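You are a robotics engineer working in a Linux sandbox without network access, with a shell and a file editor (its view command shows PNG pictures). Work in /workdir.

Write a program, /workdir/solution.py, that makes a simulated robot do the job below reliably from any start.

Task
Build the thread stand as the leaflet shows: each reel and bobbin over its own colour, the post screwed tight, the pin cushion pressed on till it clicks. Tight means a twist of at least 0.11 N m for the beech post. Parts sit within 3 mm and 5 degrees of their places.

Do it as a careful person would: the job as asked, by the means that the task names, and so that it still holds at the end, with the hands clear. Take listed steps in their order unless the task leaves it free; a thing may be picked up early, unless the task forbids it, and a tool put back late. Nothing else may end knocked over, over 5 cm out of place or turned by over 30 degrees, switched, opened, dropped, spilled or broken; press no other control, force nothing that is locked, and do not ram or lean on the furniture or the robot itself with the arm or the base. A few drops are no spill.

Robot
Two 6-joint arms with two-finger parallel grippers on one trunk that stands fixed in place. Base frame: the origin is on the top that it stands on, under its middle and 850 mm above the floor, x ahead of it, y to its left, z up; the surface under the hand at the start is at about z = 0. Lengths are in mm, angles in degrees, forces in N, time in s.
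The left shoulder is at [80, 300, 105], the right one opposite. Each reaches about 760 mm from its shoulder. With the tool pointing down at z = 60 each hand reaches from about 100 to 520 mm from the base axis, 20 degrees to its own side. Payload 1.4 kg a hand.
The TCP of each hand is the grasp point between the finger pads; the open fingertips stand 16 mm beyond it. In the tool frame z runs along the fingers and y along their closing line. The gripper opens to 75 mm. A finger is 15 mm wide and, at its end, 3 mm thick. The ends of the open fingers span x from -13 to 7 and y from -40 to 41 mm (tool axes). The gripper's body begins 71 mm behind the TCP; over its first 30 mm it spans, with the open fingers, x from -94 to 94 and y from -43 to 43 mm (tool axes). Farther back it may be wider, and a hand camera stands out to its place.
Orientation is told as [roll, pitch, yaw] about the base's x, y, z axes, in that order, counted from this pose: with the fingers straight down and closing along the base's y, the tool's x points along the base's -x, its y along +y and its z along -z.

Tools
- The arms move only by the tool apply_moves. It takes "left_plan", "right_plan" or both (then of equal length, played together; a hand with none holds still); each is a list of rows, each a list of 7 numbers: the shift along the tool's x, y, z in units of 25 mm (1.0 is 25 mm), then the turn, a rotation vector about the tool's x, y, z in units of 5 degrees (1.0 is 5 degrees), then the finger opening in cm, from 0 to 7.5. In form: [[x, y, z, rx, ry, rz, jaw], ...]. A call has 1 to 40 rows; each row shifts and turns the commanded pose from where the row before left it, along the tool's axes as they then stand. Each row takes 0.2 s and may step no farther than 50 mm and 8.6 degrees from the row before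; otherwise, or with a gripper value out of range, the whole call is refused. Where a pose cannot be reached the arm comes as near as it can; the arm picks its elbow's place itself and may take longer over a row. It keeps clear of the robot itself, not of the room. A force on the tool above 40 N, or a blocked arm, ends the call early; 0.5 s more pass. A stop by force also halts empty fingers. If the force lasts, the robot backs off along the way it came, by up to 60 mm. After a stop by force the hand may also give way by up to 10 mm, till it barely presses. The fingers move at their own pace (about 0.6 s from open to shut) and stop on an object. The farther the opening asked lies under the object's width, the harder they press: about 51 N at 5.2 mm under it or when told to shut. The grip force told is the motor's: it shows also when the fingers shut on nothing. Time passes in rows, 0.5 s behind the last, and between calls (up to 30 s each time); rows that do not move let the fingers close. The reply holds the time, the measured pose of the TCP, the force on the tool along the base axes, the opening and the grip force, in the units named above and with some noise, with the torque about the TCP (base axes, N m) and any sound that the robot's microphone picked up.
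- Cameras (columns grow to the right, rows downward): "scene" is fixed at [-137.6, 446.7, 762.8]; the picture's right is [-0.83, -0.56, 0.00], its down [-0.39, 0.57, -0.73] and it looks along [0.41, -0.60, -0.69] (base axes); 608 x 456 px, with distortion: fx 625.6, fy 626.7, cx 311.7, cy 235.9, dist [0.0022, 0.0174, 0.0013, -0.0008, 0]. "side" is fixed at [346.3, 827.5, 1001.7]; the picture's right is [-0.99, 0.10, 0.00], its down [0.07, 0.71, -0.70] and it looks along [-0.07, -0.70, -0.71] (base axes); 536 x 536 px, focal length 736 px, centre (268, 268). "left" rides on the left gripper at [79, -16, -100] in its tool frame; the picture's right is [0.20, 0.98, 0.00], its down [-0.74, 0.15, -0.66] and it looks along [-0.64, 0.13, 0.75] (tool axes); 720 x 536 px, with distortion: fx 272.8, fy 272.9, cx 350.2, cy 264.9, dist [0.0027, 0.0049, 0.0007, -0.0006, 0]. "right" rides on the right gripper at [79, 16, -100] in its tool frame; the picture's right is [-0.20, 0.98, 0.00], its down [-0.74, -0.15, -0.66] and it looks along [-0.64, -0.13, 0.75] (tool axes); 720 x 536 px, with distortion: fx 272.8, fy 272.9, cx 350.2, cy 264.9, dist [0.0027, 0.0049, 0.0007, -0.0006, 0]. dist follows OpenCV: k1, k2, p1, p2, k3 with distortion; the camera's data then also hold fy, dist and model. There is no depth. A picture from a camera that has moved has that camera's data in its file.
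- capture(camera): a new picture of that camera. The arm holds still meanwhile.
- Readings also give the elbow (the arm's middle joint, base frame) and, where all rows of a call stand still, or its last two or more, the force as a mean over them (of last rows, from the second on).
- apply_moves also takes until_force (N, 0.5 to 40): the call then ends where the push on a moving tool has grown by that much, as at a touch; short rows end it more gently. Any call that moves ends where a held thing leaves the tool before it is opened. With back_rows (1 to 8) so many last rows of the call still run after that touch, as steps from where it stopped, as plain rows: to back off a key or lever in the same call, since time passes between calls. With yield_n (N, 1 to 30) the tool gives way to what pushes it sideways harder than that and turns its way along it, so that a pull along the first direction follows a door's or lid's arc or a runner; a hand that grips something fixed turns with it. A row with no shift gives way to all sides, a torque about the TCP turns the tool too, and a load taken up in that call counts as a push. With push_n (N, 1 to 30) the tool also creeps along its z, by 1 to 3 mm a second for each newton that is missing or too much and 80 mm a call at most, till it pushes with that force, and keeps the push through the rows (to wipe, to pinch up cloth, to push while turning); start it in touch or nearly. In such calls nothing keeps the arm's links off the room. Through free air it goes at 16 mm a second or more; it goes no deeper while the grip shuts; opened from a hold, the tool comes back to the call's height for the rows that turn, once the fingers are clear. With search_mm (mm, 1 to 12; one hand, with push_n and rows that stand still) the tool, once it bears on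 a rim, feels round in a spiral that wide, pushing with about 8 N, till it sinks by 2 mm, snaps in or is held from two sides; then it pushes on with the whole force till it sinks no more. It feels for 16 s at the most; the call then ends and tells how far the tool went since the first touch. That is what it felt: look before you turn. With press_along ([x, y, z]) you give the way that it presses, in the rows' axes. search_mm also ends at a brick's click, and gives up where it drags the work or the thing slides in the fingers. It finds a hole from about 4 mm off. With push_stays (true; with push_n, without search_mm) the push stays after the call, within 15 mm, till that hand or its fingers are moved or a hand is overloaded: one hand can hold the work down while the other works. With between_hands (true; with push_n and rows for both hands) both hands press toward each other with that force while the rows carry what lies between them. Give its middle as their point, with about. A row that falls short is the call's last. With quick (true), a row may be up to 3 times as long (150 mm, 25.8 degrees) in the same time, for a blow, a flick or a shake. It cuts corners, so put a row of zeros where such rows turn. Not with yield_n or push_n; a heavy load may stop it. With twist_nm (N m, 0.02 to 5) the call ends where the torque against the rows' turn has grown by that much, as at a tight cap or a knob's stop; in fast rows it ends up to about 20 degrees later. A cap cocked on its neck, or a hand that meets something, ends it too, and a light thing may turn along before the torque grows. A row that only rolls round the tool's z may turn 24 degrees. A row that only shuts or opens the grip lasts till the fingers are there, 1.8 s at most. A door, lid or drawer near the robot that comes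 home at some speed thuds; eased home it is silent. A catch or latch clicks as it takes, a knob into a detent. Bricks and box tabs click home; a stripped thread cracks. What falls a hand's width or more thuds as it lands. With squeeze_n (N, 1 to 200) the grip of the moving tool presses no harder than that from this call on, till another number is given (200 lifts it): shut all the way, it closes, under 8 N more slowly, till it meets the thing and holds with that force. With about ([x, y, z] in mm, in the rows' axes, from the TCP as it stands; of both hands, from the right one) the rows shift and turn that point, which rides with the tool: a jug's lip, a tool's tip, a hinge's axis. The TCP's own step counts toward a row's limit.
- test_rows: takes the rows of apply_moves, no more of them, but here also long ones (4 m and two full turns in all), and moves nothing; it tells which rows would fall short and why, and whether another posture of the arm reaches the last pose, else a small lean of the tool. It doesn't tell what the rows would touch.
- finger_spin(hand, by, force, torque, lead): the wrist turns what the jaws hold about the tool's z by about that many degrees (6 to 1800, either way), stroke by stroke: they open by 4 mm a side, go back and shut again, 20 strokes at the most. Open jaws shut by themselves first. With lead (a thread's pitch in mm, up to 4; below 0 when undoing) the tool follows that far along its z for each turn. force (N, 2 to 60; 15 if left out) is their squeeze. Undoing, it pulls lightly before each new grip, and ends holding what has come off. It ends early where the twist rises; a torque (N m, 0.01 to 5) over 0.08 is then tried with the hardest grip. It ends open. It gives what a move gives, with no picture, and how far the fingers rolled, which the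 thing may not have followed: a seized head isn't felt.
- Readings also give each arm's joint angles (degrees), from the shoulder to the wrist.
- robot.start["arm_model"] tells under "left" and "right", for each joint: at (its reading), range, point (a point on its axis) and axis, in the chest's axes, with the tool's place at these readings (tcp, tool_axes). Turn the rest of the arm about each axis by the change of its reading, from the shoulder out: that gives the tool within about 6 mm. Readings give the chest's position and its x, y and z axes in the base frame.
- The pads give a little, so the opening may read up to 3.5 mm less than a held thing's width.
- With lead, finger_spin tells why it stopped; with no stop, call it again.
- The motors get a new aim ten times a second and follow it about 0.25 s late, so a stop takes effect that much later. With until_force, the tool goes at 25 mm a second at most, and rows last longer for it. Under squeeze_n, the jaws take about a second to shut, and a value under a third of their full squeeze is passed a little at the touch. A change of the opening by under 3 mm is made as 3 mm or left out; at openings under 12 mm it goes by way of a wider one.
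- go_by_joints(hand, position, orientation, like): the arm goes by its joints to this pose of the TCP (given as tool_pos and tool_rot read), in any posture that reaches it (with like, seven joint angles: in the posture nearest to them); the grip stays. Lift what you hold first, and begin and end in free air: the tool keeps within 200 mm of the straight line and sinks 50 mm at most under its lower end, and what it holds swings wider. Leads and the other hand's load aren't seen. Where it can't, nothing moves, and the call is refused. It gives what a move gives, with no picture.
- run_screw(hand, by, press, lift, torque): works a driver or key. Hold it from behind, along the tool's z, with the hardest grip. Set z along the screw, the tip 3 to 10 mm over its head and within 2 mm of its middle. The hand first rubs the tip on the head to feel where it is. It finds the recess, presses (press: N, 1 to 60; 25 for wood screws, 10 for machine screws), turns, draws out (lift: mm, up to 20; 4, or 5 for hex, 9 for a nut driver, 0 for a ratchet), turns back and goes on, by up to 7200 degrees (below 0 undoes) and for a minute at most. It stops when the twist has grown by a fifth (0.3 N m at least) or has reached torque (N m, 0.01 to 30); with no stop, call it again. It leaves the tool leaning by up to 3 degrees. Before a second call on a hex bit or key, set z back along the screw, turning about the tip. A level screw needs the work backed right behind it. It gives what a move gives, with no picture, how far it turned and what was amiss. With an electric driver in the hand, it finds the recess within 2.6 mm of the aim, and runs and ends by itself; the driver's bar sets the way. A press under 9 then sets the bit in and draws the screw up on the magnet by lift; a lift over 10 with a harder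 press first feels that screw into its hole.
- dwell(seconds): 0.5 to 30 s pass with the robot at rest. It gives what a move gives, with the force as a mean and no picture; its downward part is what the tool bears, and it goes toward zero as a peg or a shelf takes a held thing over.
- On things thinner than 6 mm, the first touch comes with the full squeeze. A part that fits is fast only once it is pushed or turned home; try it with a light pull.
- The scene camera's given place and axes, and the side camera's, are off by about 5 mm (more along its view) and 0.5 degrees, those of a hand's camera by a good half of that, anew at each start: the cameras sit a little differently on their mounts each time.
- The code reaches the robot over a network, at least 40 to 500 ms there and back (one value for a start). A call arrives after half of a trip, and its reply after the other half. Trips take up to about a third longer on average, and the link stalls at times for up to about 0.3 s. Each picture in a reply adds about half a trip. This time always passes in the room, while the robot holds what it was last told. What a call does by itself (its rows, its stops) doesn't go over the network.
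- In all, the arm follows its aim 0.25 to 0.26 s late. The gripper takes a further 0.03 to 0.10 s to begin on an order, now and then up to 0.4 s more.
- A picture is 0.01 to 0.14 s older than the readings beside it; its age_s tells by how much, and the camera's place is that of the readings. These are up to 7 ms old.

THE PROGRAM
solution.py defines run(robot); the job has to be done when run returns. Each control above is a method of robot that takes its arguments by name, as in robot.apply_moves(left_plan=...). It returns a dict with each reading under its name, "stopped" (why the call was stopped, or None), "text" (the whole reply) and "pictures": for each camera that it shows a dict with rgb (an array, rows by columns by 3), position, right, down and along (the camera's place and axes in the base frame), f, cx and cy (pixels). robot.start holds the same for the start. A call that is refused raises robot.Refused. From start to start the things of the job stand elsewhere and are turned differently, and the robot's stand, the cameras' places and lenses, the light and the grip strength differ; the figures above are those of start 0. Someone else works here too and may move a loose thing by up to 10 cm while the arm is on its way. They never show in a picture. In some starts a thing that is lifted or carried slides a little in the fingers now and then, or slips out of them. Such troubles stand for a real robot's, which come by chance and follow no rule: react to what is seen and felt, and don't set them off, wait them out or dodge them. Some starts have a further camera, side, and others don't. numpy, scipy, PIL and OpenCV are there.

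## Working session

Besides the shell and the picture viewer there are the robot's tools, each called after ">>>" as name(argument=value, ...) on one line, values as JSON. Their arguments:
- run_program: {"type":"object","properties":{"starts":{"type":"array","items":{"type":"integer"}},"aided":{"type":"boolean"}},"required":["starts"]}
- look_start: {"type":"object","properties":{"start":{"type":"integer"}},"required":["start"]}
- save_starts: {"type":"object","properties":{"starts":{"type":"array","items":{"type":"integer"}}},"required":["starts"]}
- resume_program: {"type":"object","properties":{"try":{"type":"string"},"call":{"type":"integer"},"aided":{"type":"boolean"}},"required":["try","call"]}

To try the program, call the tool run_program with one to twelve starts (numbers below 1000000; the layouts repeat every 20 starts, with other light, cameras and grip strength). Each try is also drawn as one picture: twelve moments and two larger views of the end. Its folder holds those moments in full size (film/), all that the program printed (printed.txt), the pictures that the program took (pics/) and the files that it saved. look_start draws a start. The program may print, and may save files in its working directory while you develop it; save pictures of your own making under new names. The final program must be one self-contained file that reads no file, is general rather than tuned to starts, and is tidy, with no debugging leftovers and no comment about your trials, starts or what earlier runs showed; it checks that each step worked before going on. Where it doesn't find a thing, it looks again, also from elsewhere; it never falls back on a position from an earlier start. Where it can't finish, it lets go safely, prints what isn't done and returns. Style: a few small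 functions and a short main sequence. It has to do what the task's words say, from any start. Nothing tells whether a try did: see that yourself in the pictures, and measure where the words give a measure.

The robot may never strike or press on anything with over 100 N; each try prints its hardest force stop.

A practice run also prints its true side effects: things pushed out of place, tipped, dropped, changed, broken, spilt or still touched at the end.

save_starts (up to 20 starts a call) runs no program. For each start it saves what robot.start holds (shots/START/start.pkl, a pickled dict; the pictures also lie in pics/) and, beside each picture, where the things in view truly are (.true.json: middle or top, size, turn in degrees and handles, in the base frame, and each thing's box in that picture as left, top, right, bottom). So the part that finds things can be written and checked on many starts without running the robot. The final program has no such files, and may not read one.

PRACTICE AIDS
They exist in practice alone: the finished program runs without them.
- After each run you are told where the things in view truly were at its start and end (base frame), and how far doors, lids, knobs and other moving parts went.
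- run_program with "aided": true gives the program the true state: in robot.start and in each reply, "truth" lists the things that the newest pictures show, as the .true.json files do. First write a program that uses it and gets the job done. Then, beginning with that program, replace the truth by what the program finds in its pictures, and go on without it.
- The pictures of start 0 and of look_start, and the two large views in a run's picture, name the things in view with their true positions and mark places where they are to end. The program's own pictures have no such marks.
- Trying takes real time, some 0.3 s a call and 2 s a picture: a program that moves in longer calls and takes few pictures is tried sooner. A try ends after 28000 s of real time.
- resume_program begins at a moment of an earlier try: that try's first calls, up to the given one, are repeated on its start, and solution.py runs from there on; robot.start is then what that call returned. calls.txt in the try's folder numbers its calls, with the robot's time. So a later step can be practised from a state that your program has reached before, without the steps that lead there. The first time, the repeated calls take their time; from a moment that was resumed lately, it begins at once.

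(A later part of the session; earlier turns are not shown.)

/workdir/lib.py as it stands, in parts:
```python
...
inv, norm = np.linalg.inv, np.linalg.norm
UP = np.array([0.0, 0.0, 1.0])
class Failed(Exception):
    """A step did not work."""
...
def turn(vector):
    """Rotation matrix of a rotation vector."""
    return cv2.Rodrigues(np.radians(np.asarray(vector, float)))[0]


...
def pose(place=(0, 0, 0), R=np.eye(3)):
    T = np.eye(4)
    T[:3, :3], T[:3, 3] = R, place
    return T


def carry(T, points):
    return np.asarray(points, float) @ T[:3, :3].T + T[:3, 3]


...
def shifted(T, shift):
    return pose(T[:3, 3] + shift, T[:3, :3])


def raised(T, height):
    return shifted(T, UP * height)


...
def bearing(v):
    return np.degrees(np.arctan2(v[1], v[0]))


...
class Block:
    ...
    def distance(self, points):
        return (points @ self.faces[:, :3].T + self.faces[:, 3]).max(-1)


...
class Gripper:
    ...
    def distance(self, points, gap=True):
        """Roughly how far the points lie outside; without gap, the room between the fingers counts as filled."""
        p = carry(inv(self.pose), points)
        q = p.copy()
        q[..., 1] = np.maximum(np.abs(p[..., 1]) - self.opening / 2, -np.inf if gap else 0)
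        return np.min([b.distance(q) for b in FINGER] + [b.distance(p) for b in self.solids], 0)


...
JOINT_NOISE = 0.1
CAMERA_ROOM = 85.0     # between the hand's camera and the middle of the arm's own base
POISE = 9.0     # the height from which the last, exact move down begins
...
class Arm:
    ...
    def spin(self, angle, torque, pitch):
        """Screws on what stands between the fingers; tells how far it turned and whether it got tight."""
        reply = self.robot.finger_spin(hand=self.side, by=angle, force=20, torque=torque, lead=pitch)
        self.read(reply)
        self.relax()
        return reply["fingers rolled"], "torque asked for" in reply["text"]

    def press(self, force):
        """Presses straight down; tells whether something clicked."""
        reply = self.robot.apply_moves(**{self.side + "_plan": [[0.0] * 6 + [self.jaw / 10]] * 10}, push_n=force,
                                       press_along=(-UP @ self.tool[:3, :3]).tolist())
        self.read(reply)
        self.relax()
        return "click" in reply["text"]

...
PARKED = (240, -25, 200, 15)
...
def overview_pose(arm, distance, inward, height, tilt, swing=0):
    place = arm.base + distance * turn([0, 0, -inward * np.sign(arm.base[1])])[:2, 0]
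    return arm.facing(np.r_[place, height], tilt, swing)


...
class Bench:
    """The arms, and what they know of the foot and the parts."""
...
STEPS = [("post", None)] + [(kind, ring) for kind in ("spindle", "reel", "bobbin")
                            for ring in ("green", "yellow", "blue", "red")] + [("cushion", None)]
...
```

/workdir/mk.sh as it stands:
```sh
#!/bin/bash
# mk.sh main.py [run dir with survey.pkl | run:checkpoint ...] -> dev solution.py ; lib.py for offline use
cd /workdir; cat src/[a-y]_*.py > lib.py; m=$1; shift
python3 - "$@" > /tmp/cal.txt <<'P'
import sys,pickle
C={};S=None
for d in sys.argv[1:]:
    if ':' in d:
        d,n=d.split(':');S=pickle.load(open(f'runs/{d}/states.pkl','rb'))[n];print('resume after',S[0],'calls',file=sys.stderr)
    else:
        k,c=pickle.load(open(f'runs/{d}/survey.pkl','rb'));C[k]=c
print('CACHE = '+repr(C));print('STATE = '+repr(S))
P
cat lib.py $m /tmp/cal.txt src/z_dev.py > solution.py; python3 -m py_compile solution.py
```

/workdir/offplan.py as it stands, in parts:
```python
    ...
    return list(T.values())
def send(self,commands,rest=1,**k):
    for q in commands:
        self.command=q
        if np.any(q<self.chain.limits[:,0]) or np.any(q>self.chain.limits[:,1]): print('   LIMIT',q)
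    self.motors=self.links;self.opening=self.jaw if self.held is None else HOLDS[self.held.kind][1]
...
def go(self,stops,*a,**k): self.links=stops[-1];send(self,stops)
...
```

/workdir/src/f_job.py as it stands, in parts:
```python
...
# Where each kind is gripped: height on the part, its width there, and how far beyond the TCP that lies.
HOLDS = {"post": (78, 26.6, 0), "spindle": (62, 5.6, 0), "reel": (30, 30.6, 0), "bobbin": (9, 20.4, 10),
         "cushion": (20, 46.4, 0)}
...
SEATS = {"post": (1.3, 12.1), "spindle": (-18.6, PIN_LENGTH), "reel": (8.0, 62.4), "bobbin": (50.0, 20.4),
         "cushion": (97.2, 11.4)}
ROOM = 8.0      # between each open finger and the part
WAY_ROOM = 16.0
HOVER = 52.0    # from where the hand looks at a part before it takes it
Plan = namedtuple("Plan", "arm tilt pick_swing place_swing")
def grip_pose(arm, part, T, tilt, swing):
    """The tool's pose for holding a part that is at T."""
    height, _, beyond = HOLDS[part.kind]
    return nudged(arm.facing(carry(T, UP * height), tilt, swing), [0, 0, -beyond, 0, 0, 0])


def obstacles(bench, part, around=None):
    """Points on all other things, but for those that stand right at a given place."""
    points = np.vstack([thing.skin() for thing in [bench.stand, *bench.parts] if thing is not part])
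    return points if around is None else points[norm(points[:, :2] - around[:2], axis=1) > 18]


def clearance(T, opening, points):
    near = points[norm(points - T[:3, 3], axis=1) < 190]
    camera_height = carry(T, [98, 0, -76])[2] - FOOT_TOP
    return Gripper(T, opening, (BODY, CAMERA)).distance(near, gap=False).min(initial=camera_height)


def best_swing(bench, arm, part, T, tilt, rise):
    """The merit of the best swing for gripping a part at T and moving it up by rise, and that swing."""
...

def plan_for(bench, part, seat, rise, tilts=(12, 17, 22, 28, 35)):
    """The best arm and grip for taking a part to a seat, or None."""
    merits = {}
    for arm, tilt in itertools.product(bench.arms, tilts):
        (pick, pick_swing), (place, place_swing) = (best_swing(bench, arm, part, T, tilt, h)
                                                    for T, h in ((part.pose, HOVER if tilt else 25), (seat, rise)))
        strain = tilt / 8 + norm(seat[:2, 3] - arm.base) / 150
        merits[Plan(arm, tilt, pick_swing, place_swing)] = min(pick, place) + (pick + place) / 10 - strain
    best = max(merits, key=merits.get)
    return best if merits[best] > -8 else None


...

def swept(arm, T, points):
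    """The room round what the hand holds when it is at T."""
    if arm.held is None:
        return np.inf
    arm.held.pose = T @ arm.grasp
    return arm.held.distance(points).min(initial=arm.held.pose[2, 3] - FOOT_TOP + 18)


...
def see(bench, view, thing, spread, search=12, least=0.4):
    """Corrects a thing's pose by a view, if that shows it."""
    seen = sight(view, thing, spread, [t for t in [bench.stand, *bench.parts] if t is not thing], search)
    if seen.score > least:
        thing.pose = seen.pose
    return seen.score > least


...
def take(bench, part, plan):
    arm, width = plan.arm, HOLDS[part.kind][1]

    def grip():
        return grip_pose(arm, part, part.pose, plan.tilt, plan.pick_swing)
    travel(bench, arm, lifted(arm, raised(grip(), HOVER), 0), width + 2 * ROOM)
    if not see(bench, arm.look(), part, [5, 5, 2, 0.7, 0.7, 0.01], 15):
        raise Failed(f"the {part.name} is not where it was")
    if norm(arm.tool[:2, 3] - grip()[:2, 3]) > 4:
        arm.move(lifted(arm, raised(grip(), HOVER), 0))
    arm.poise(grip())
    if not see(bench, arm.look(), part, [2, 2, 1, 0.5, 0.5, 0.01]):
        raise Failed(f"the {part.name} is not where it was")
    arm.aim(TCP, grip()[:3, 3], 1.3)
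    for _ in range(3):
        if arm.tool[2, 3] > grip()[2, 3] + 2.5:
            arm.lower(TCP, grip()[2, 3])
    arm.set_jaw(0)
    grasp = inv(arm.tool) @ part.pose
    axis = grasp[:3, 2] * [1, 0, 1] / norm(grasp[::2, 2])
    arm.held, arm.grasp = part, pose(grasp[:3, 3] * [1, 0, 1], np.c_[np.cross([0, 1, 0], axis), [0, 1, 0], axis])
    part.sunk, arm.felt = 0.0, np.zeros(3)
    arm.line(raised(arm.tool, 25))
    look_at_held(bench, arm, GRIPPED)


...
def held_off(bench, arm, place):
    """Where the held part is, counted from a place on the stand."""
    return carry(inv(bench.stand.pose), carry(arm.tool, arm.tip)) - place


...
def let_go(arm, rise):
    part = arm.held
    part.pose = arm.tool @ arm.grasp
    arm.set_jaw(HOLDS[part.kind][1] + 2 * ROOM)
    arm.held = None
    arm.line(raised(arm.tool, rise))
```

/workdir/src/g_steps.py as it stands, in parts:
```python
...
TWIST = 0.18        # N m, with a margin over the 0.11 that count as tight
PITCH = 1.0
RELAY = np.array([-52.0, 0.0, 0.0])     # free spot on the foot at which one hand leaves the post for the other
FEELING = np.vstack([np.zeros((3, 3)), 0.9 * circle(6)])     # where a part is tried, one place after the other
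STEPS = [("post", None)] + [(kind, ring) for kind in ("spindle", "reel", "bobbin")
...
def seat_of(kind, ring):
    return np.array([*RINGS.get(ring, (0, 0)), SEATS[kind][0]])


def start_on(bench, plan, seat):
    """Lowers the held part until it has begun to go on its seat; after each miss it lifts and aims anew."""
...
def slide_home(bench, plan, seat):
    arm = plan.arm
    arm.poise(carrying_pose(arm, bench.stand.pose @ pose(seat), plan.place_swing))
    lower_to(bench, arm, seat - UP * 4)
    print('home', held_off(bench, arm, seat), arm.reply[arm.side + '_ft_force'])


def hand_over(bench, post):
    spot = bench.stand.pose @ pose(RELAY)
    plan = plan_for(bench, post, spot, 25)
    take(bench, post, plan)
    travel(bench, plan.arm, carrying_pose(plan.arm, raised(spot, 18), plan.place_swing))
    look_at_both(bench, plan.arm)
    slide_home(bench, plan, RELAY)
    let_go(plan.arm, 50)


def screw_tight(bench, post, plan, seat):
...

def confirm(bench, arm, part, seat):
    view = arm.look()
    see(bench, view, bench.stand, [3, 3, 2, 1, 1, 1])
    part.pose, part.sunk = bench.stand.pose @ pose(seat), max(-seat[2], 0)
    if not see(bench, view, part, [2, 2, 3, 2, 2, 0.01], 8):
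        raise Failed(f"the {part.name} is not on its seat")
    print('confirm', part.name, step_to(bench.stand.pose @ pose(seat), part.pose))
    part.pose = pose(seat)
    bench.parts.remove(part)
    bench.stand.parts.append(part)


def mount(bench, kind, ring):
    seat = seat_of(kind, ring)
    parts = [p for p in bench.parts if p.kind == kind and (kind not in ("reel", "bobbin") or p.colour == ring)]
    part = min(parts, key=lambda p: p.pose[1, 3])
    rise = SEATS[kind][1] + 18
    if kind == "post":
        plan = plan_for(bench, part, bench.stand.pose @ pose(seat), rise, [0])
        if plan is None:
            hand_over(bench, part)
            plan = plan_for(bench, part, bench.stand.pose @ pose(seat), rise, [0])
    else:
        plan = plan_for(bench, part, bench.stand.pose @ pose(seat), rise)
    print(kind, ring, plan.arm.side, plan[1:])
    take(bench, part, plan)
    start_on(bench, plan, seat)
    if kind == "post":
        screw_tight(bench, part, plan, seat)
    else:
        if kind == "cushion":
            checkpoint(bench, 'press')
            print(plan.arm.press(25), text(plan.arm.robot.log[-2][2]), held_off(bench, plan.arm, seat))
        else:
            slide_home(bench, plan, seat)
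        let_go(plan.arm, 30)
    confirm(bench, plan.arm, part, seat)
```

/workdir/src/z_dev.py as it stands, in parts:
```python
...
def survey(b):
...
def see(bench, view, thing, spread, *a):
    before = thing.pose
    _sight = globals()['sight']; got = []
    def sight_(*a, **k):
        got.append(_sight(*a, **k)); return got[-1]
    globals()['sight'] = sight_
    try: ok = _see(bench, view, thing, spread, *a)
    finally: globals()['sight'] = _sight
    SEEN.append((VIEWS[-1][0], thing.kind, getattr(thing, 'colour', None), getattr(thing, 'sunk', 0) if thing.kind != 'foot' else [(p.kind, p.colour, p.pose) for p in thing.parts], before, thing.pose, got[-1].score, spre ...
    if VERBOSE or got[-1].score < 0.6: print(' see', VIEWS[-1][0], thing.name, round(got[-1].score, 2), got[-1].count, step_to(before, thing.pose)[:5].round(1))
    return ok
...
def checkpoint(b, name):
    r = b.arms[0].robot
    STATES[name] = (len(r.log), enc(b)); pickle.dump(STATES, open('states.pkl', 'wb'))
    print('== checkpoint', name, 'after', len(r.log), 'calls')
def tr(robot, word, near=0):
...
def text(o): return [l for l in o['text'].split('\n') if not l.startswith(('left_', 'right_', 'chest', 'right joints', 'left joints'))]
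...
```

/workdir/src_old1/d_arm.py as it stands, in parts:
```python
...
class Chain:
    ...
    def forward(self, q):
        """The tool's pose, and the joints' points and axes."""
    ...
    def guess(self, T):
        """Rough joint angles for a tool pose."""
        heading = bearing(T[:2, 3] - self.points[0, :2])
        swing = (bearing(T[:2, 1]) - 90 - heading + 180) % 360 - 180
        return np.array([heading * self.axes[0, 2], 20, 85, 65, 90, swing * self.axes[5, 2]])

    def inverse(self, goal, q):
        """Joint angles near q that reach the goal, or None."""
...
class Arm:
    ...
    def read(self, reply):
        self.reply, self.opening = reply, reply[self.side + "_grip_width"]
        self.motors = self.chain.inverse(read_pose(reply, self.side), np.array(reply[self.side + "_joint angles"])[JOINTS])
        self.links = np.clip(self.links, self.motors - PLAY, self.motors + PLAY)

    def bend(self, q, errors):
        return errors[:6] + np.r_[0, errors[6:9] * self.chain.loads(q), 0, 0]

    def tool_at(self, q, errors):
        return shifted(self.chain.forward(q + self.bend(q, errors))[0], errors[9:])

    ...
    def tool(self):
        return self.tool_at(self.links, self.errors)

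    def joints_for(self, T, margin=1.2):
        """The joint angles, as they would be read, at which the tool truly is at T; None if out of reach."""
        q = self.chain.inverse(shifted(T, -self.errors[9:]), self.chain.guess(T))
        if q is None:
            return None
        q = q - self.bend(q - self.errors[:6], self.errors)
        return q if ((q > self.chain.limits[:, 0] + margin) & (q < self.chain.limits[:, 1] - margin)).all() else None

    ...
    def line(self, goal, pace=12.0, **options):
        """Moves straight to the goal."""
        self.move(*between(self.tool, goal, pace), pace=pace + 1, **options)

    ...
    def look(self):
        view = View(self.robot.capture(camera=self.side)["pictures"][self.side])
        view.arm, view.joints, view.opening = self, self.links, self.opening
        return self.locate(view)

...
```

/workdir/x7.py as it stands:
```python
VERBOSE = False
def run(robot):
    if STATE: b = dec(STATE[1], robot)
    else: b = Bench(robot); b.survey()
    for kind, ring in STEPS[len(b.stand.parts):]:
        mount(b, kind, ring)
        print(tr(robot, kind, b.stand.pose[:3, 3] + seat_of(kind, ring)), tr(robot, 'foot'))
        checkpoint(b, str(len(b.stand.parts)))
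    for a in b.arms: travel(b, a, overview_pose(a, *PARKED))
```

```bash
cd /workdir && cp -r src src_old2 && python3 - <<'E'
s=open('src/d_arm.py').read()
old=s[s.index("    def joints_for(self"):s.index("    def send(self")]
new='''    def fits(self, q, margin=1.2):
        """Whether the joints are within their limits and the hand's camera is clear of the arm's base."""
        camera = carry(self.chain.forward(q)[0], [98, 0, -100])
        return (np.all((q > self.chain.limits[:, 0] + margin) & (q < self.chain.limits[:, 1] - margin))
                and norm(camera[:2] - self.base) > CAMERA_ROOM + 4 * margin - max(camera[2] - 170, 0))

    def joints_for(self, T, margin=1.2):
        """The joint angles, as they would be read, at which the tool truly is at T; None if out of reach."""
        q = self.chain.inverse(shifted(T, -self.errors[9:]), self.chain.guess(T))
        if q is None:
            return None
        q = q - self.bend(q - self.errors[:6], self.errors)
        return q if self.fits(q, margin) else None

'''
s=s.replace(old,new).replace("CAMERA_ROOM = 85.0 ","CAMERA_ROOM = 70.0 ")
open('src/d_arm.py','w').write(s)

s=open('src/f_job.py').read()
s=s.replace('"post": (78, 26.6, 0)','"post": (74, 26.6, 0)').replace('"reel": (30, 30.6, 0)','"reel": (38, 30.6, 0)')
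old=s[s.index("def plan_for("):s.index("def swept(")]
new='''def plan_for(bench, part, seat, rise):
    """The best arm and grip for taking a part to a seat."""
    merits = {}
    for arm, tilt in itertools.product(bench.arms, (6, 12, 17, 22, 28, 35, 42)):
        (pick, pick_swing), (place, place_swing) = (best_swing(bench, arm, part, T, tilt, h)
                                                    for T, h in ((part.pose, 30), (seat, rise)))
        strain = abs(tilt - 12) / 8 + norm(seat[:2, 3] - arm.base) / 150
        merits[Plan(arm, tilt, pick_swing, place_swing)] = min(pick, place) + (pick + place) / 10 - strain
    best = max(merits, key=merits.get)
    if merits[best] < -8:
        raise Failed(f"no arm has room to take the {part.name} to its place")
    return best


def lifted(arm, T, rise):
    """T raised, and tilted as far as the arm's reach demands; None if that is of no avail."""
    axis = turn([0, 0, bearing(T[:2, 3] - arm.base)])[:, 1]
    for tilt in (0, -4, 4, -8, 8, -12, 12, -16, -20, -25, -30, -35):
        there = pose(T[:3, 3] + UP * rise, turn(tilt * axis) @ T[:3, :3])
        if arm.joints_for(there, 2.5) is not None:
            return there
    return None


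def travel(bench, arm, goal, jaw=None):
    """Parks the other arm, then takes this one to the goal."""
    for other in bench.arms:
        if other is not arm and norm(other.tool[:2, 3] - overview_pose(other, *PARKED)[:2, 3]) > 30:
            cross(bench, other, overview_pose(other, *PARKED))
    cross(bench, arm, goal, jaw)


def cross(bench, arm, goal, jaw=None):
    """Takes the hand up, across on the lowest level that is clear, and down to the goal."""
    if goal is None or arm.joints_for(goal) is None:
        raise Failed(f"the {arm.side} arm does not reach that far")
    points, best, jaw = obstacles(bench, arm.held), (-np.inf, None), arm.jaw if jaw is None else jaw

    def room(q, opening, gap):
        T = arm.tool_at(q, arm.errors)
        return min(clearance(T, opening, points, gap), swept(arm, T, points)) if arm.fits(q, 0) else -np.inf
    up, down, cramped = [arm.links], [arm.joints_for(goal)], np.inf
    for level in range(90, 286, 15):
        for column, T, opening in ((up, arm.tool, arm.opening), (down, goal, jaw)):
            there = lifted(arm, T, level - T[2, 3]) if level > T[2, 3] + 5 else None
            if there is not None:
                column.append(arm.joints_for(there))
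                cramped = min(cramped, room(column[-1], opening, True) + WAY_ROOM - 3)
        across = np.linspace(up[-1], down[-1], int(np.abs(up[-1] - down[-1]).max() / 4) + 2)
        least = min(cramped, *(room(q, max(arm.opening, jaw), False) for q in across))
        if least > best[0]:
            best = least, up[1:], [*across[1:], *down[-2::-1]]
        if least > WAY_ROOM:
            break
    if best[0] < WAY_ROOM / 2:
        raise Failed(f"the {arm.side} arm finds no clear way to {goal[:3, 3].round()}")
    if best[1]:
        arm.go(best[1])
    arm.jaw = jaw
    arm.go(best[2])


'''
s=s.replace(old,new)
s=s.replace('''def clearance(T, opening, points):''','''def clearance(T, opening, points, gap=False):''').replace("distance(near, gap=False)","distance(near, gap)")
s=s.replace("lifted(arm, raised(grip(), HOVER), 0)","lifted(arm, grip(), HOVER)")
open('src/f_job.py','w').write(s)

s=open('src/g_steps.py').read()
s=s[:s.index("def hand_over(")]+'''def screw_tight(bench, post, seat):
    """Turns the post, which stands on its stud, until the twist has twice risen to what is asked."""
    def grip(arm):
        return raised(grip_pose(arm, post, bench.stand.pose @ pose(seat), 0, 0), 5)
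    arms = [arm for arm in bench.arms if arm.joints_for(grip(arm), 2) is not None]
    if not arms:
        raise Failed("no hand reaches straight over the post")
    arm = min(arms, key=lambda a: norm(a.base - post.pose[:2, 3]))
    travel(bench, arm, lifted(arm, grip(arm), HOVER), HOLDS["post"][1] + 2 * ROOM)
    for _ in range(10):
        post.pose = bench.stand.pose @ pose(seat + UP * 2)
        view = arm.look()
        if not (see(bench, view, bench.stand, [3, 3, 2, 1, 1, 1]) and see(bench, view, post, [2, 2, 3, 1, 1, 0.01])):
            raise Failed("the post is not on its stud")
        arm.line(lifted(arm, grip(arm), 14))
        arm.line(grip(arm))
        rolled, tight = arm.spin(360, TWIST, PITCH)
        print('spin', rolled, tight, carry(inv(bench.stand.pose), post.pose[:3, 3]))
        arm.line(lifted(arm, grip(arm), 14))
        if tight and rolled < 20:
            return arm
    raise Failed("the post does not get tight")


'''+s[s.index("def confirm("):s.index("def mount(")]+'''def mount(bench, kind, ring):
    seat = seat_of(kind, ring)
    parts = [p for p in bench.parts if p.kind == kind and (kind not in ("reel", "bobbin") or p.colour == ring)]
    if not parts:
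        raise Failed(f"the {kind} is not to be seen")
    part = min(parts, key=lambda p: p.pose[1, 3])
    plan = plan_for(bench, part, bench.stand.pose @ pose(seat), SEATS[kind][1] + 18)
    arm = plan.arm
    print(kind, ring, arm.side, plan[1:])
    take(bench, part, plan)
    start_on(bench, plan, seat)
    if kind == "cushion":
        print(arm.press(25), text(arm.robot.log[-2][2]), held_off(bench, arm, seat))
    elif kind != "post":
        slide_home(bench, plan, seat)
    let_go(arm, 30)
    if kind == "post":
        arm = screw_tight(bench, part, seat)
    confirm(bench, arm, part, seat)
'''
s=s.replace('''RELAY = np.array([-52.0, 0.0, 0.0])     # free spot on the foot at which one hand leaves the post for the other
''','')
open('src/g_steps.py','w').write(s)
s=open('src/f_job.py').read()
s=s.replace("    arm.line(raised(arm.tool, rise))","    arm.line(lifted(arm, arm.tool, rise))")
open('src/f_job.py','w').write(s)
E
./mk.sh x7.py; python3 offplan.py 0 1 2 3 4 5 6 7 8 > /tmp/a.txt & python3 offplan.py 9 10 11 12 13 14 15 16 > /tmp/b.txt; wait; cat /tmp/a.txt /tmp/b.txt
```

```text
0 [298. -52.] l12/0/0 r17/-12/0 l12/0/0 l12/0/12 l22/0/0 r22/48/24 r12/-36/-36 r22/0/0 r35/0/-12 r12/0/0 r12/0/0 r12/0/0 r12/0/0 r12/-12/0 17
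1 [304. -59.] l12/0/0 r17/-12/0 l12/0/0 l12/0/0 l22/0/0 r22/60/12 r12/-36/24 r22/0/0 r28/0/-24 r12/12/0 r12/0/0 r12/0/0 r12/-12/0 r12/-12/0 17
2 [304. -64.] l12/0/0 r17/-12/0 l12/0/0 l12/0/12 l22/0/0 r22/48/24 r12/-36/-12 r22/0/0 r28/0/-12 r12/-24/0 r12/0/0 r12/12/0 r12/12/0 r12/0/0 17
3 [299. -69.] l12/0/0 r17/-12/0 l12/0/0 l12/0/0 l22/0/0 r22/48/24 r12/-36/36 r22/0/0 r22/0/-24 r12/0/0 r12/0/0 r12/0/0 r12/0/0 r12/-12/0 17
4 [ 310. -146.] r12/0/0 r12/-12/12 l17/0/0 r22/-12/0 r22/0/0 r22/-48/36 r6/-12/-24 r22/0/0 r35/0/0 r12/0/0 r12/0/0 r12/0/0 r12/0/0 r12/0/0 17
5 [300. -73.] l12/0/0 r17/-12/0 l12/0/0 l12/0/12 l22/0/0 r22/48/24 r12/-36/-36 r22/0/0 r28/0/-12 r12/0/0 r12/-12/0 r12/0/0 r12/0/0 r12/0/0 18
6 [302. -69.] l12/0/0 r17/-12/0 l12/0/0 l12/0/12 l12/0/-36 r22/48/24 r12/-36/-36 r22/0/0 r28/0/-12 r12/-24/0 r12/0/0 r12/-24/0 r12/-24/0 r12/0/0 17
7 [307. -63.] l12/0/0 r17/-12/0 l12/0/0 l12/0/12 l22/0/0 r22/48/24 r12/-36/-36 r22/0/0 r28/0/-12 r12/-12/0 r12/0/0 r12/0/0 r12/0/0 r12/-12/0 16
8 [297. -51.] l12/0/0 r17/-12/0 l12/0/0 l12/0/12 l12/0/-36 r22/48/24 r12/-36/-36 r22/0/0 r28/0/-12 r6/0/0 r12/0/0 r12/-12/0 r12/-12/0 r12/-12/0 16
9 [309. -51.] l12/0/0 r17/-12/0 l12/0/0 l12/0/12 l22/0/0 r22/48/24 r12/-36/-36 r22/0/0 r28/0/-12 r12/-12/0 r12/0/0 r12/-12/0 r12/-12/0 r12/-12/0 17
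10 [ 303. -118.] r22/0/0 r12/-12/0 l17/-12/0 r22/0/0 l22/0/0 r22/-60/24 r6/-24/-36 r22/0/0 r35/0/-12 r12/0/0 r12/0/0 r12/0/0 r12/-12/0 r12/0/0 18
11 [308. -70.] l17/0/0 r17/-12/0 l12/0/0 l12/0/12 l22/0/0 r22/48/24 r12/-36/-36 r22/0/0 r28/0/-12 r12/0/0 r12/-12/0 r12/0/0 r12/0/0 r12/0/0 17
12 [292. -50.] l12/0/0 r17/-12/0 l12/0/0 l12/0/12 l22/0/0 r22/48/24 r12/-36/36 r22/0/0 r22/0/-24 r12/0/0 r12/0/0 r12/0/0 r12/0/0 r6/0/0 16
13 [296. -64.] l12/0/0 r17/-12/0 l12/0/0 l12/0/0 l22/0/0 r22/48/12 r12/-36/36 r22/0/0 r28/0/-24 r12/0/0 r12/0/0 r12/0/0 r12/0/0 r12/-12/0 16
14 [311. -71.] l12/0/0 r17/-12/0 l12/0/0 l12/0/0 l22/0/0 r22/48/24 r17/-36/-48 r22/0/0 r35/0/-12 r12/24/0 r12/-12/0 r12/24/0 r12/24/0 r12/0/0 18
15 [294. -60.] l12/0/0 r17/-12/0 l12/0/0 l12/0/12 l22/0/0 r22/48/24 r12/-36/-36 r22/0/0 r35/0/-12 r12/0/0 r12/0/0 r12/0/0 r12/0/0 r12/-12/0 17
16 [300. -50.] l12/0/0 r17/-12/0 l12/0/0 l12/0/0 l22/0/0 r22/48/24 r12/-36/36 r22/0/0 r22/0/-24 r12/0/0 r12/0/0 r12/0/0 r12/0/0 r12/-12/0 16
```

```bash
cd /workdir && cat > x7.py <<'E'
VERBOSE = False
def run(robot):
    b = Bench(robot); b.survey(); first = {(t['name'], tuple(t['centre'])) for t in robot.start['truth']}
    print('errors', [a.errors[:6].round(1).tolist() for a in b.arms], len(b.parts))
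    for kind, ring in STEPS[len(b.stand.parts):]:
        try: mount(b, kind, ring)
        except Failed as e:
            print('FAILED', e, len(robot.log)); robot.dwell(seconds=2); robot.capture(camera='scene')
            print([(t['name'], t['centre'], t['tilt']) for t in robot.truth if (t['name'], tuple(t['centre'])) not in first]); checkpoint(b, 'fail'); return
        checkpoint(b, str(len(b.stand.parts)))
    for a in b.arms: travel(b, a, overview_pose(a, *PARKED))
    print('ALL DONE')
E
sed -i "s/    print('== checkpoint', name, 'after', len(r.log), 'calls')/    print('==', name, len(r.log))/; s/got\[-1\].score < 0.6:/got[-1].score < 0.5:/" src/z_dev.py; ./mk.sh x7.py
```

```text
(no output)
```

>>> run_program(starts=[0,4,21,30], aided=true)

```text
start 0: the program ran to its end; ended at 632 s after 395 calls; force stops 0; side effects: ts reel3 is still touched; picture: runs/023_start0/film.png
truly, at the start (base frame, mm): stone stand foot middle [298.0, -52.0, 21.0], turned -88.0 degrees; brass spindle middle [345.0, 232.0, 53.0], turned -90.0 degrees; red cotton reel middle [335.0, -300.0, 25.0], turned -90.0 degrees; red machine bobbin middle [265.0, -250.0, 10.0], turned -90.0 degrees; brass spindle middle [345.0, 187.0, 53.0], turned -90.0 degrees; blue cotton reel middle [335.0, -198.0, 25.0], turned -90.0 degrees; blue machine bobbin middle [265.0, -352.0, 10.0], turned -90.0 degrees; brass spindle middle [345.0, 143.0, 53.0], turned -90.0 degrees; yellow cotton reel middle [335.0, -352.0, 25.0], turned -90.0 degrees; yellow machine bobbin middle [265.0, -199.0, 10.0], turned -90.0 degrees; brass spindle middle [345.0, 97.0, 53.0], turned -90.0 degrees; green cotton reel middle [335.0, -249.0, 25.0], turned -90.0 degrees; green machine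 bobbin middle [265.0, -301.0, 10.0], turned -90.0 degrees; beech post middle [268.0, 210.0, 58.0], turned -90.0 degrees; purple pin cushion middle [268.0, 125.0, 22.0], turned -90.0 degrees; reel tray middle [300.0, -275.0, 6.0], turned -90.0 degrees
truly, at the end (base frame, mm): stone stand foot middle [298.0, -52.0, 21.0], turned -88.0 degrees; brass spindle middle [248.0, -5.0, 54.0], turned -137.0 degrees; red cotton reel middle [335.0, -300.0, 25.0], turned -90.0 degrees; red machine bobbin middle [265.0, -249.0, 10.0], turned -90.0 degrees; brass spindle middle [252.0, -101.0, 54.0], turned -125.0 degrees; blue cotton reel middle [335.0, -198.0, 25.0], turned -90.0 degrees; blue machine bobbin middle [265.0, -351.0, 10.0], turned -90.0 degrees; brass spindle middle [344.0, -2.0, 54.0], turned -108.0 degrees; yellow cotton reel middle [335.0, -351.0, 25.0], turned -90.0 degrees; yellow machine bobbin middle [265.0, -198.0, 10.0], turned -90.0 degrees; brass spindle middle [348.0, -98.0, 54.0], turned -84.0 degrees; green cotton reel middle [350.0, -100.0, 128.0], turned -108.0 degrees; green machine bobbin middle [265.0, -300.0, 10.0], turned -90.0 degrees; beech post middle [298.0, -52.0, 83.0], turned -122.0 degrees; purple pin cushion middle [268.0, 125.0, 22.0], turned -90.0 degrees; thread stand leaflet middle [570.0, -50.0, 133.0], turned -90.0 degrees
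0.  ]
== 5 300
reel green right (28, 48, 12)
 see 315 green reel 0.4 171 [0. 0. 0. 0. 0.]
 see 320 green reel 0.41 171 [ 0.  0.  0. -0. -0.]
lined 3 [-0.02 -0.5   5.38] 0.54 0.8  see 322 green reel 0.41 171 [0. 0. 0. 0. 0.]
lowered [ 2.79  1.37 -0.26] [-2.7, -2.6, 4.3]
 see 326 green reel 0.41 171 [-0.  0.  0.  0. -0.]
lined 3 [-0.45 -0.67  6.84] 0.83 0.6  see 328 green reel 0.41 171 [ 0. -0.  0. -0.  0.]
lowered [ 2.41  1.18 -0.19] [-2.7, -2.0, 4.4]
 see 335 green reel 0.42 171 [ 0.  0.  0. -0. -0.]
lined 6 [ 0.01 -0.34  6.93] 0.35 0.5  see 337 green reel 0.41 171 [ 0. -0.  0.  0.  0.]
lowered [3.24 1.85 0.09] [-1.8, -1.6, 3.9]
 see 341 green reel 0.41 171 [-0.  0.  0.  0.  0.]
 see 347 green reel 0.42 171 [-0.  0.  0.  0.  0.]
lined 9 [0.86 0.29 6.12] 0.26 0.1  see 349 green reel 0.4 171 [ 0. -0.  0. -0.  0.]
lowered [ 4.9   3.03 -0.14] [-2.1, -2.5, 4.4]
 see 354 green reel 0.4 171 [ 0.  0.  0. -0. -0.]
 see 357 green reel 0.4 171 [ 0.  0.  0. -0. -0.]
lined 7 [-0.36  0.27  6.67] 0.98 0.6  see 359 green reel 0.4 171 [ 0.  0.  0. -0.  0.]
lowered [ 2.68  2.31 -0.01] [-1.8, -1.5, 5.1]
 see 366 green reel 0.41 171 [0. 0. 0. 0. 0.]
lined 6 [-0.07  0.54  5.67] 0.46 1.1  see 368 green reel 0.4 171 [0. 0. 0. 0. 0.]
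lowered [3.44 2.93 0.08] [-1.8, -1.4, 3.8]
 see 372 green reel 0.4 171 [-0.  0.  0. -0.  0.]
lined 3 [-0.62  0.32  6.22] 0.39 1.5  see 374 green reel 0.4 171 [-0.  0.  0. -0. -0.]
lowered [2.45 2.42 0.02] [-2.2, -2.1, 3.7]
 see 380 green reel 0.39 171 [ 0.  0. -0.  0. -0.]
 see 383 green reel 0.4 171 [ 0. -0.  0. -0. -0.]
lined 8 [-0.23 -1.19  6.71] 0.49 2.0  see 385 green reel 0.4 171 [ 0. -0.  0.  0.  0.]
lowered [ 2.98  0.87 -0.01] [-2.7, -1.9, 5.0]
 see 389 green reel 0.41 171 [ 0.  0.  0. -0. -0.]
lined 3 [ 0.27 -0.96  5.87] 0.29 2.5  see 391 green reel 0.39 171 [-0.  0.  0.  0.  0.]
lowered [ 3.59  1.17 -0.15] [-1.9, -1.3, 4.6]
FAILED the green reel does not go on 393
[('brass spindle', [248.0, -5.0, 54.0], 0), ('red machine bobbin', [265.0, -249.0, 10.0], 0), ('brass spindle', [252.0, -101.0, 54.0], 0), ('blue machine bobbin', [265.0, -351.0, 10.0], 0), ('brass spindle', [344.0, -2.0, 54.0], 0), ('yellow cotton reel', [335.0, -351.0, 25.0], 0), ('yellow machine bobbin', [265.0, -198.0, 10.0], 0), ('brass spindle', [348.0, -98.0, 54.0], 0), ('green cotton reel', [350.0, -100.0, 128.0], 2), ('green machine bobbin', [265.0, -300.0, 10.0], 0), ('beech post', [298.0, -52.0, 83.0], 0), ('thread stand leaflet', [570.0, -50.0, 133.0], 0)]
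== fail 395

start 4: the program ran to its end; ended at 2 s after 3 calls; force stops 0; side effects: none; picture: runs/023_start4/film.png
truly, at the start (base frame, mm): stone stand foot middle [310.0, -146.0, 21.0], turned -88.0 degrees; brass spindle middle [337.0, 138.0, 53.0], turned -88.0 degrees; red cotton reel middle [335.0, -400.0, 25.0], turned -90.0 degrees; red machine bobbin middle [265.0, -350.0, 10.0], turned -90.0 degrees; brass spindle middle [338.0, 93.0, 53.0], turned -88.0 degrees; blue cotton reel middle [335.0, -298.0, 25.0], turned -90.0 degrees; blue machine bobbin middle [265.0, -452.0, 10.0], turned -90.0 degrees; brass spindle middle [340.0, 48.0, 53.0], turned -88.0 degrees; yellow cotton reel middle [335.0, -452.0, 25.0], turned -90.0 degrees; yellow machine bobbin middle [265.0, -299.0, 10.0], turned -90.0 degrees; brass spindle middle [341.0, 3.0, 53.0], turned -88.0 degrees; green cotton reel middle [335.0, -349.0, 25.0], turned -90.0 degrees; green machine bobbin middle [265.0, -401.0, 10.0], turned -90.0 degrees; beech post middle [261.0, 114.0, 58.0], turned -88.0 degrees; purple pin cushion middle [263.0, 29.0, 22.0], turned -88.0 degrees; spindle tray middle [294.0, 70.0, 13.0], turned -88.0 degrees
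truly, at the end (base frame, mm): stone stand foot middle [310.0, -146.0, 21.0], turned -88.0 degrees; brass spindle middle [337.0, 138.0, 53.0], turned -88.0 degrees; red cotton reel middle [335.0, -400.0, 25.0], turned -90.0 degrees; red machine bobbin middle [265.0, -350.0, 10.0], turned -90.0 degrees; brass spindle middle [338.0, 93.0, 53.0], turned -88.0 degrees; blue cotton reel middle [335.0, -298.0, 25.0], turned -90.0 degrees; blue machine bobbin middle [265.0, -452.0, 10.0], turned -90.0 degrees; brass spindle middle [340.0, 48.0, 53.0], turned -88.0 degrees; yellow cotton reel middle [335.0, -452.0, 25.0], turned -90.0 degrees; yellow machine bobbin middle [265.0, -299.0, 10.0], turned -90.0 degrees; brass spindle middle [341.0, 3.0, 53.0], turned -88.0 degrees; green cotton reel middle [335.0, -349.0, 25.0], turned -90.0 degrees; green machine bobbin middle [265.0, -401.0, 10.0], turned -90.0 degrees; beech post middle [261.0, 114.0, 58.0], turned -88.0 degrees; purple pin cushion middle [263.0, 29.0, 22.0], turned -88.0 degrees; spindle tray middle [294.0, 70.0, 13.0], turned -88.0 degrees
Traceback (most recent call last):
  File "solution.py", line 1274, in run
    _run(tap)
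    ~~~~^^^^^
  File "solution.py", line 1205, in run
    b = Bench(robot); b.survey(); first = {(t['name'], tuple(t['centre'])) for t in robot.start['truth']}
                      ~~~~~~~~^^
  File "solution.py", line 1252, in survey
    _survey(b)
    ~~~~~~~^^^
  File "solution.py", line 845, in survey
    arm.move(above(arm, arm.tool[:3, 3], height=175))
    ~~~~~~~~^^^^^^^^^^^^^^^^^^^^^^^^^^^^^^^^^^^^^^^^^
  File "solution.py", line 674, in move
    self.go(stops, pace)
    ~~~~~~~^^^^^^^^^^^^^
  File "solution.py", line 668, in go
    self.send(commands)
    ~~~~~~~~~^^^^^^^^^^
  File "solution.py", line 1312, in send
    _send(self, commands, *a, **k)
    ~~~~~^^^^^^^^^^^^^^^^^^^^^^^^^
  File "solution.py", line 641, in send
    self.read(self.robot.apply_moves(**{self.side + "_plan": rows[i:i + 40]}, **options))
              ~~~~~~~~~~~~~~~~~~~~~~^^^^^^^^^^^^^^^^^^^^^^^^^^^^^^^^^^^^^^^^^^^^^^^^^^^^
  File "solution.py", line 1226, in call
    o = getattr(s.robot, name)(**kw)
Refused: 7.51 is not a number from 0 to 7.5

start 21: the program ran to its end; ended at 793 s after 476 calls; force stops 0; side effects: ts bobbin3 is still touched; picture: runs/023_start21/film.png
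truly, at the start (base frame, mm): stone stand foot middle [304.0, -59.0, 21.0], turned -94.0 degrees; brass spindle middle [345.0, 232.0, 53.0], turned -90.0 degrees; red cotton reel middle [330.0, -302.0, 25.0], turned -89.0 degrees; red machine bobbin middle [259.0, -252.0, 10.0], turned -89.0 degrees; brass spindle middle [345.0, 187.0, 53.0], turned -90.0 degrees; blue cotton reel middle [328.0, -200.0, 25.0], turned -89.0 degrees; blue machine bobbin middle [261.0, -354.0, 10.0], turned -89.0 degrees; brass spindle middle [345.0, 143.0, 53.0], turned -90.0 degrees; yellow cotton reel middle [331.0, -353.0, 25.0], turned -89.0 degrees; yellow machine bobbin middle [258.0, -201.0, 10.0], turned -89.0 degrees; brass spindle middle [345.0, 97.0, 53.0], turned -90.0 degrees; green cotton reel middle [329.0, -251.0, 25.0], turned -89.0 degrees; green machine bobbin middle [260.0, -303.0, 10.0], turned -89.0 degrees; beech post middle [268.0, 210.0, 58.0], turned -90.0 degrees; purple pin cushion middle [268.0, 125.0, 22.0], turned -90.0 degrees; reel tray middle [295.0, -277.0, 6.0], turned -89.0 degrees
truly, at the end (base frame, mm): stone stand foot middle [304.0, -59.0, 21.0], turned -94.0 degrees; brass spindle middle [260.0, -7.0, 54.0], turned -139.0 degrees; red cotton reel middle [259.0, -8.0, 57.0], turned -57.0 degrees; red machine bobbin middle [259.0, -252.0, 10.0], turned -89.0 degrees; brass spindle middle [252.0, -103.0, 54.0], turned -138.0 degrees; blue cotton reel middle [252.0, -103.0, 57.0], turned -64.0 degrees; blue machine bobbin middle [261.0, -354.0, 10.0], turned -89.0 degrees; brass spindle middle [355.0, -15.0, 54.0], turned -107.0 degrees; yellow cotton reel middle [355.0, -15.0, 57.0], turned 41.0 degrees; yellow machine bobbin middle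 [259.0, -201.0, 10.0], turned -89.0 degrees; brass spindle middle [350.0, -110.0, 61.0], turned -93.0 degrees; green cotton reel middle [349.0, -111.0, 65.0], turned -111.0 degrees; green machine bobbin middle [351.0, -111.0, 108.0], turned -41.0 degrees; beech post middle [304.0, -59.0, 83.0], turned -123.0 degrees; purple pin cushion middle [268.0, 125.0, 22.0], turned -90.0 degrees; reel tray middle [295.0, -277.0, 6.0], turned -89.0 degrees
39 1.2  see 310 green reel 0.46 168 [-0.  0.  0. -0. -0.]
lowered [ 2.01  2.04 -0.08] [-1.7, -1.5, 4.7]
 see 314 green reel 0.46 168 [ 0.  0. -0. -0. -0.]
lined 3 [0.31 0.76 6.27] 0.77 0.9  see 316 green reel 0.46 168 [-0.  0. -0. -0. -0.]
lowered [-0.18  0.45 -9.85] [-0.6, -1.7, -0.9]
home [-0.1   0.35  0.16] [-2.3, -0.2, 3.4]
confirm green reel [-0.25 -0.08  0.68  0.62 -1.24 -0.  ]
== 6 323
reel yellow right (12, -36, 36)
lined 3 [0.6  0.76 4.96] 0.95 1.1 lowered [ 0.31  0.5  -8.76] [-1.0, -1.2, -0.8]
home [-1.21 -1.03 -1.23] [-1.2, -0.5, 1.5]
confirm yellow reel [-0.96 -0.61  0.09  1.05 -0.29  0.  ]
== 7 351
reel blue right (22, 0, 0)
lined 3 [0.29 0.97 7.94] 0.95 1.5 lowered [ -0.46   0.32 -10.83] [-0.3, -0.7, 0.2]
home [-0.61 -0.29  1.21] [-2.0, -3.2, 7.7]
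confirm blue reel [ 0.3   0.42  0.07  0.81 -0.98 -0.  ]
== 8 379
reel red right (28, 0, -24)
lined 3 [0.68 0.19 7.78] 0.76 1.5 lowered [  0.24  -0.12 -10.28] [-1.2, -1.3, -0.9]
home [-1.15 -0.84  0.81] [-1.5, -2.2, 3.1]
confirm red reel [ 0.68 -0.13  0.59  1.14 -1.7  -0.  ]
== 9 407
bobbin green right (12, -12, 0)
 see 412 green bobbin 0.47 68 [ 0.2  0.8 -0.1 -0.   0. ]
 see 418 green bobbin 0.25 47 [ 0.  0.  0.  0. -0.]
lined 3 [ 0.22 -0.1   5.52] 0.27 1.1 lowered [ 0.21 -0.38 -1.76] [-3.6, -1.2, 4.0]
lined 3 [-0.36 -0.64  7.05] 0.75 1.5 lowered [-0.28 -0.37  0.4 ] [-3.2, -1.5, 5.5]
lined 2 [0.55 0.11 5.9 ] 0.58 1.4 lowered [ 0.88  0.37 -0.24] [-2.3, -1.9, 4.8]
lined 2 [0.8  0.38 7.76] 0.36 1.3 lowered [0.71 0.38 0.01] [-2.1, -1.5, 6.4]
lined 2 [0.77 0.45 8.55] 0.52 1.6 lowered [ 1.24  0.82 -0.06] [-2.8, -1.5, 4.6]
lined 3 [-0.29 -0.06  6.52] 0.89 0.6 lowered [-0.17 -0.09 -0.15] [-2.4, -1.0, 5.4]
lined 2 [-0.07  0.26  6.29] 0.87 0.3 lowered [0.48 0.66 0.21] [-2.9, -2.9, 4.6]
lined 3 [-0.53 -0.11  6.44] 0.64 0.1 lowered [-0.31 -0.02 -0.2 ] [-2.5, -1.1, 5.0]
lined 3 [-0.14 -0.81  8.34] 0.53 0.0 lowered [ 0.21 -0.85 -0.28] [-3.1, -1.0, 6.0]
FAILED the green bobbin does not go on 474
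[('brass spindle', [260.0, -7.0, 54.0], 0), ('red cotton reel', [259.0, -8.0, 57.0], 0), ('brass spindle', [252.0, -103.0, 54.0], 0), ('blue cotton reel', [252.0, -103.0, 57.0], 0), ('brass spindle', [355.0, -15.0, 54.0], 0), ('yellow cotton reel', [355.0, -15.0, 57.0], 0), ('yellow machine bobbin', [259.0, -201.0, 10.0], 0), ('brass spindle', [350.0, -110.0, 61.0], 1), ('green cotton reel', [349.0, -111.0, 65.0], 1), ('green machine bobbin', [351.0, -111.0, 108.0], 1), ('beech post', [304.0, -59.0, 83.0], 0)]
== fail 476

start 30: the program ran to its end; ended at 712 s after 450 calls; force stops 0; side effects: none; picture: runs/023_start30/film.png
truly, at the start (base frame, mm): stone stand foot middle [303.0, -118.0, 21.0], turned -96.0 degrees; brass spindle middle [345.0, 182.0, 53.0], turned -90.0 degrees; red cotton reel middle [335.0, -350.0, 25.0], turned -90.0 degrees; red machine bobbin middle [265.0, -300.0, 10.0], turned -90.0 degrees; brass spindle middle [345.0, 137.0, 53.0], turned -90.0 degrees; blue cotton reel middle [335.0, -248.0, 25.0], turned -90.0 degrees; blue machine bobbin middle [265.0, -402.0, 10.0], turned -90.0 degrees; brass spindle middle [345.0, 93.0, 53.0], turned -90.0 degrees; yellow cotton reel middle [335.0, -402.0, 25.0], turned -90.0 degrees; yellow machine bobbin middle [265.0, -249.0, 10.0], turned -90.0 degrees; brass spindle middle [345.0, 47.0, 53.0], turned -90.0 degrees; green cotton reel middle [335.0, -299.0, 25.0], turned -90.0 degrees; green machine bobbin middle [265.0, -351.0, 10.0], turned -90.0 degrees; beech post middle [268.0, 160.0, 58.0], turned -90.0 degrees; purple pin cushion middle [268.0, 75.0, 22.0], turned -90.0 degrees; reel tray middle [300.0, -325.0, 6.0], turned -90.0 degrees
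truly, at the end (base frame, mm): stone stand foot middle [303.0, -118.0, 21.0], turned -96.0 degrees; brass spindle middle [259.0, -65.0, 54.0], turned -136.0 degrees; red cotton reel middle [259.0, -66.0, 57.0], turned -41.0 degrees; red machine bobbin middle [265.0, -300.0, 10.0], turned -90.0 degrees; brass spindle middle [251.0, -161.0, 54.0], turned -107.0 degrees; blue cotton reel middle [250.0, -161.0, 57.0], turned -77.0 degrees; blue machine bobbin middle [265.0, -402.0, 10.0], turned -90.0 degrees; brass spindle middle [355.0, -76.0, 54.0], turned -91.0 degrees; yellow cotton reel middle [354.0, -76.0, 57.0], turned -45.0 degrees; yellow machine bobbin middle [265.0, -249.0, 10.0], turned -90.0 degrees; brass spindle middle [346.0, -170.0, 54.0], turned -129.0 degrees; green cotton reel middle [346.0, -170.0, 57.0], turned -107.0 degrees; green machine bobbin middle [265.0, -351.0, 10.0], turned -90.0 degrees; beech post middle [303.0, -118.0, 83.0], turned -116.0 degrees; purple pin cushion middle [269.0, 75.0, 22.0], turned -90.0 degrees; reel tray middle [300.0, -325.0, 6.0], turned -90.0 degrees
7]
confirm brass spindle [-0.43  0.77  0.37 -0.04 -0.22 -0.  ]
== 3 229
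spindle blue right (22, 0, 0)
lined 13 [2.08 1.34 8.28] 0.46 2.2 lowered [-0.54 -0.54 -9.44] [-0.1, -1.0, 0.0]
home [-0.23 -0.23 -0.46] [-0.7, -0.9, 4.6]
confirm brass spindle [-0.33 -0.64  0.1  -0.13  0.32 -0.  ]
== 4 270
spindle red left (22, 0, 0)
lined 21 [ 0.68 -1.07  7.81] 0.12 1.3  see 308 brass spindle 0.5 48 [ 0.  0.  0. -0.  0.]
lowered [-1.01  1.21 -8.33] [-1.6, -0.6, 0.2]
home [-1.09  0.79  1.24] [-0.7, 0.6, 5.1]
confirm brass spindle [ 0.08  0.05  0.58 -0.63 -0.54  0.  ]
== 5 315
reel green right (17, 60, 24)
 see 330 green reel 0.4 175 [-0.  0.  0.  0. -0.]
 see 335 green reel 0.42 175 [-0.  0.  0. -0. -0.]
lined 3 [-0.07  0.39  6.86] 0.38 1.4  see 337 green reel 0.44 175 [-0.  0.  0.  0. -0.]
lowered [ 0.52  0.87 -0.76] [-2.3, -1.3, 4.8]
 see 340 green reel 0.42 175 [ 0.  0.  0. -0. -0.]
lined 2 [0.17 0.47 7.24] 0.47 1.3  see 342 green reel 0.41 175 [ 0. -0.  0.  0.  0.]
lowered [-0.25  0.25 -9.14] [-0.9, -0.6, 0.0]
home [ 1.32  1.67 -0.99] [-0.8, 0.2, 3.4]
 see 348 green reel 0.49 195 [ 1.1  1.3  0.9  1.  -1.4]
confirm green reel [ 1.11  1.3   0.9   0.97 -1.37  0.  ]
== 6 349
reel yellow right (12, -24, -36)
lined 3 [ 1.03 -0.09  6.28] 0.99 1.5 lowered [ 0.77 -0.24 -8.01] [-1.6, 0.1, -0.2]
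home [-0.92 -0.79  0.02] [-0.4, -0.4, 4.5]
confirm yellow reel [ 0.05 -0.68 -0.18  0.56 -0.77  0.  ]
== 7 377
reel blue right (22, 0, 0)
 see 391 blue reel 0.46 176 [ 0.  0.  0. -0. -0.]
lined 6 [-0.88  0.4   7.28] 1.03 1.9 lowered [ -1.49  -0.45 -11.02] [0.1, -1.1, -0.3]
home [-1.41 -1.09  1.42] [-3.5, -1.8, 6.7]
confirm blue reel [ 0.84  0.64  0.84  0.66 -0.72  0.  ]
== 8 408
reel red right (35, 0, -12)
lined 9 [-0.61  0.18  7.8 ] 0.61 1.7 lowered [-0.97 -0.06 -9.81] [-0.5, -1.0, -0.8]
home [-0.88 -1.04  0.54] [-2.3, -2.1, 4.7]
confirm red reel [-0.08  0.55  0.98  1.19 -1.26  0.  ]
== 9 442
bobbin green right (12, 0, 0)
 see 447 green bobbin 0.34 68 [ 0.  0.  0. -0. -0.]
FAILED the green bobbin is not where it was 448
[('brass spindle', [259.0, -65.0, 54.0], 0), ('red cotton reel', [259.0, -66.0, 57.0], 0), ('brass spindle', [251.0, -161.0, 54.0], 0), ('blue cotton reel', [250.0, -161.0, 57.0], 0), ('brass spindle', [355.0, -76.0, 54.0], 0), ('yellow cotton reel', [354.0, -76.0, 57.0], 0), ('brass spindle', [346.0, -170.0, 54.0], 0), ('green cotton reel', [346.0, -170.0, 57.0], 0), ('beech post', [303.0, -118.0, 83.0], 0), ('purple pin cushion', [269.0, 75.0, 22.0], 0)]
== fail 450
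```

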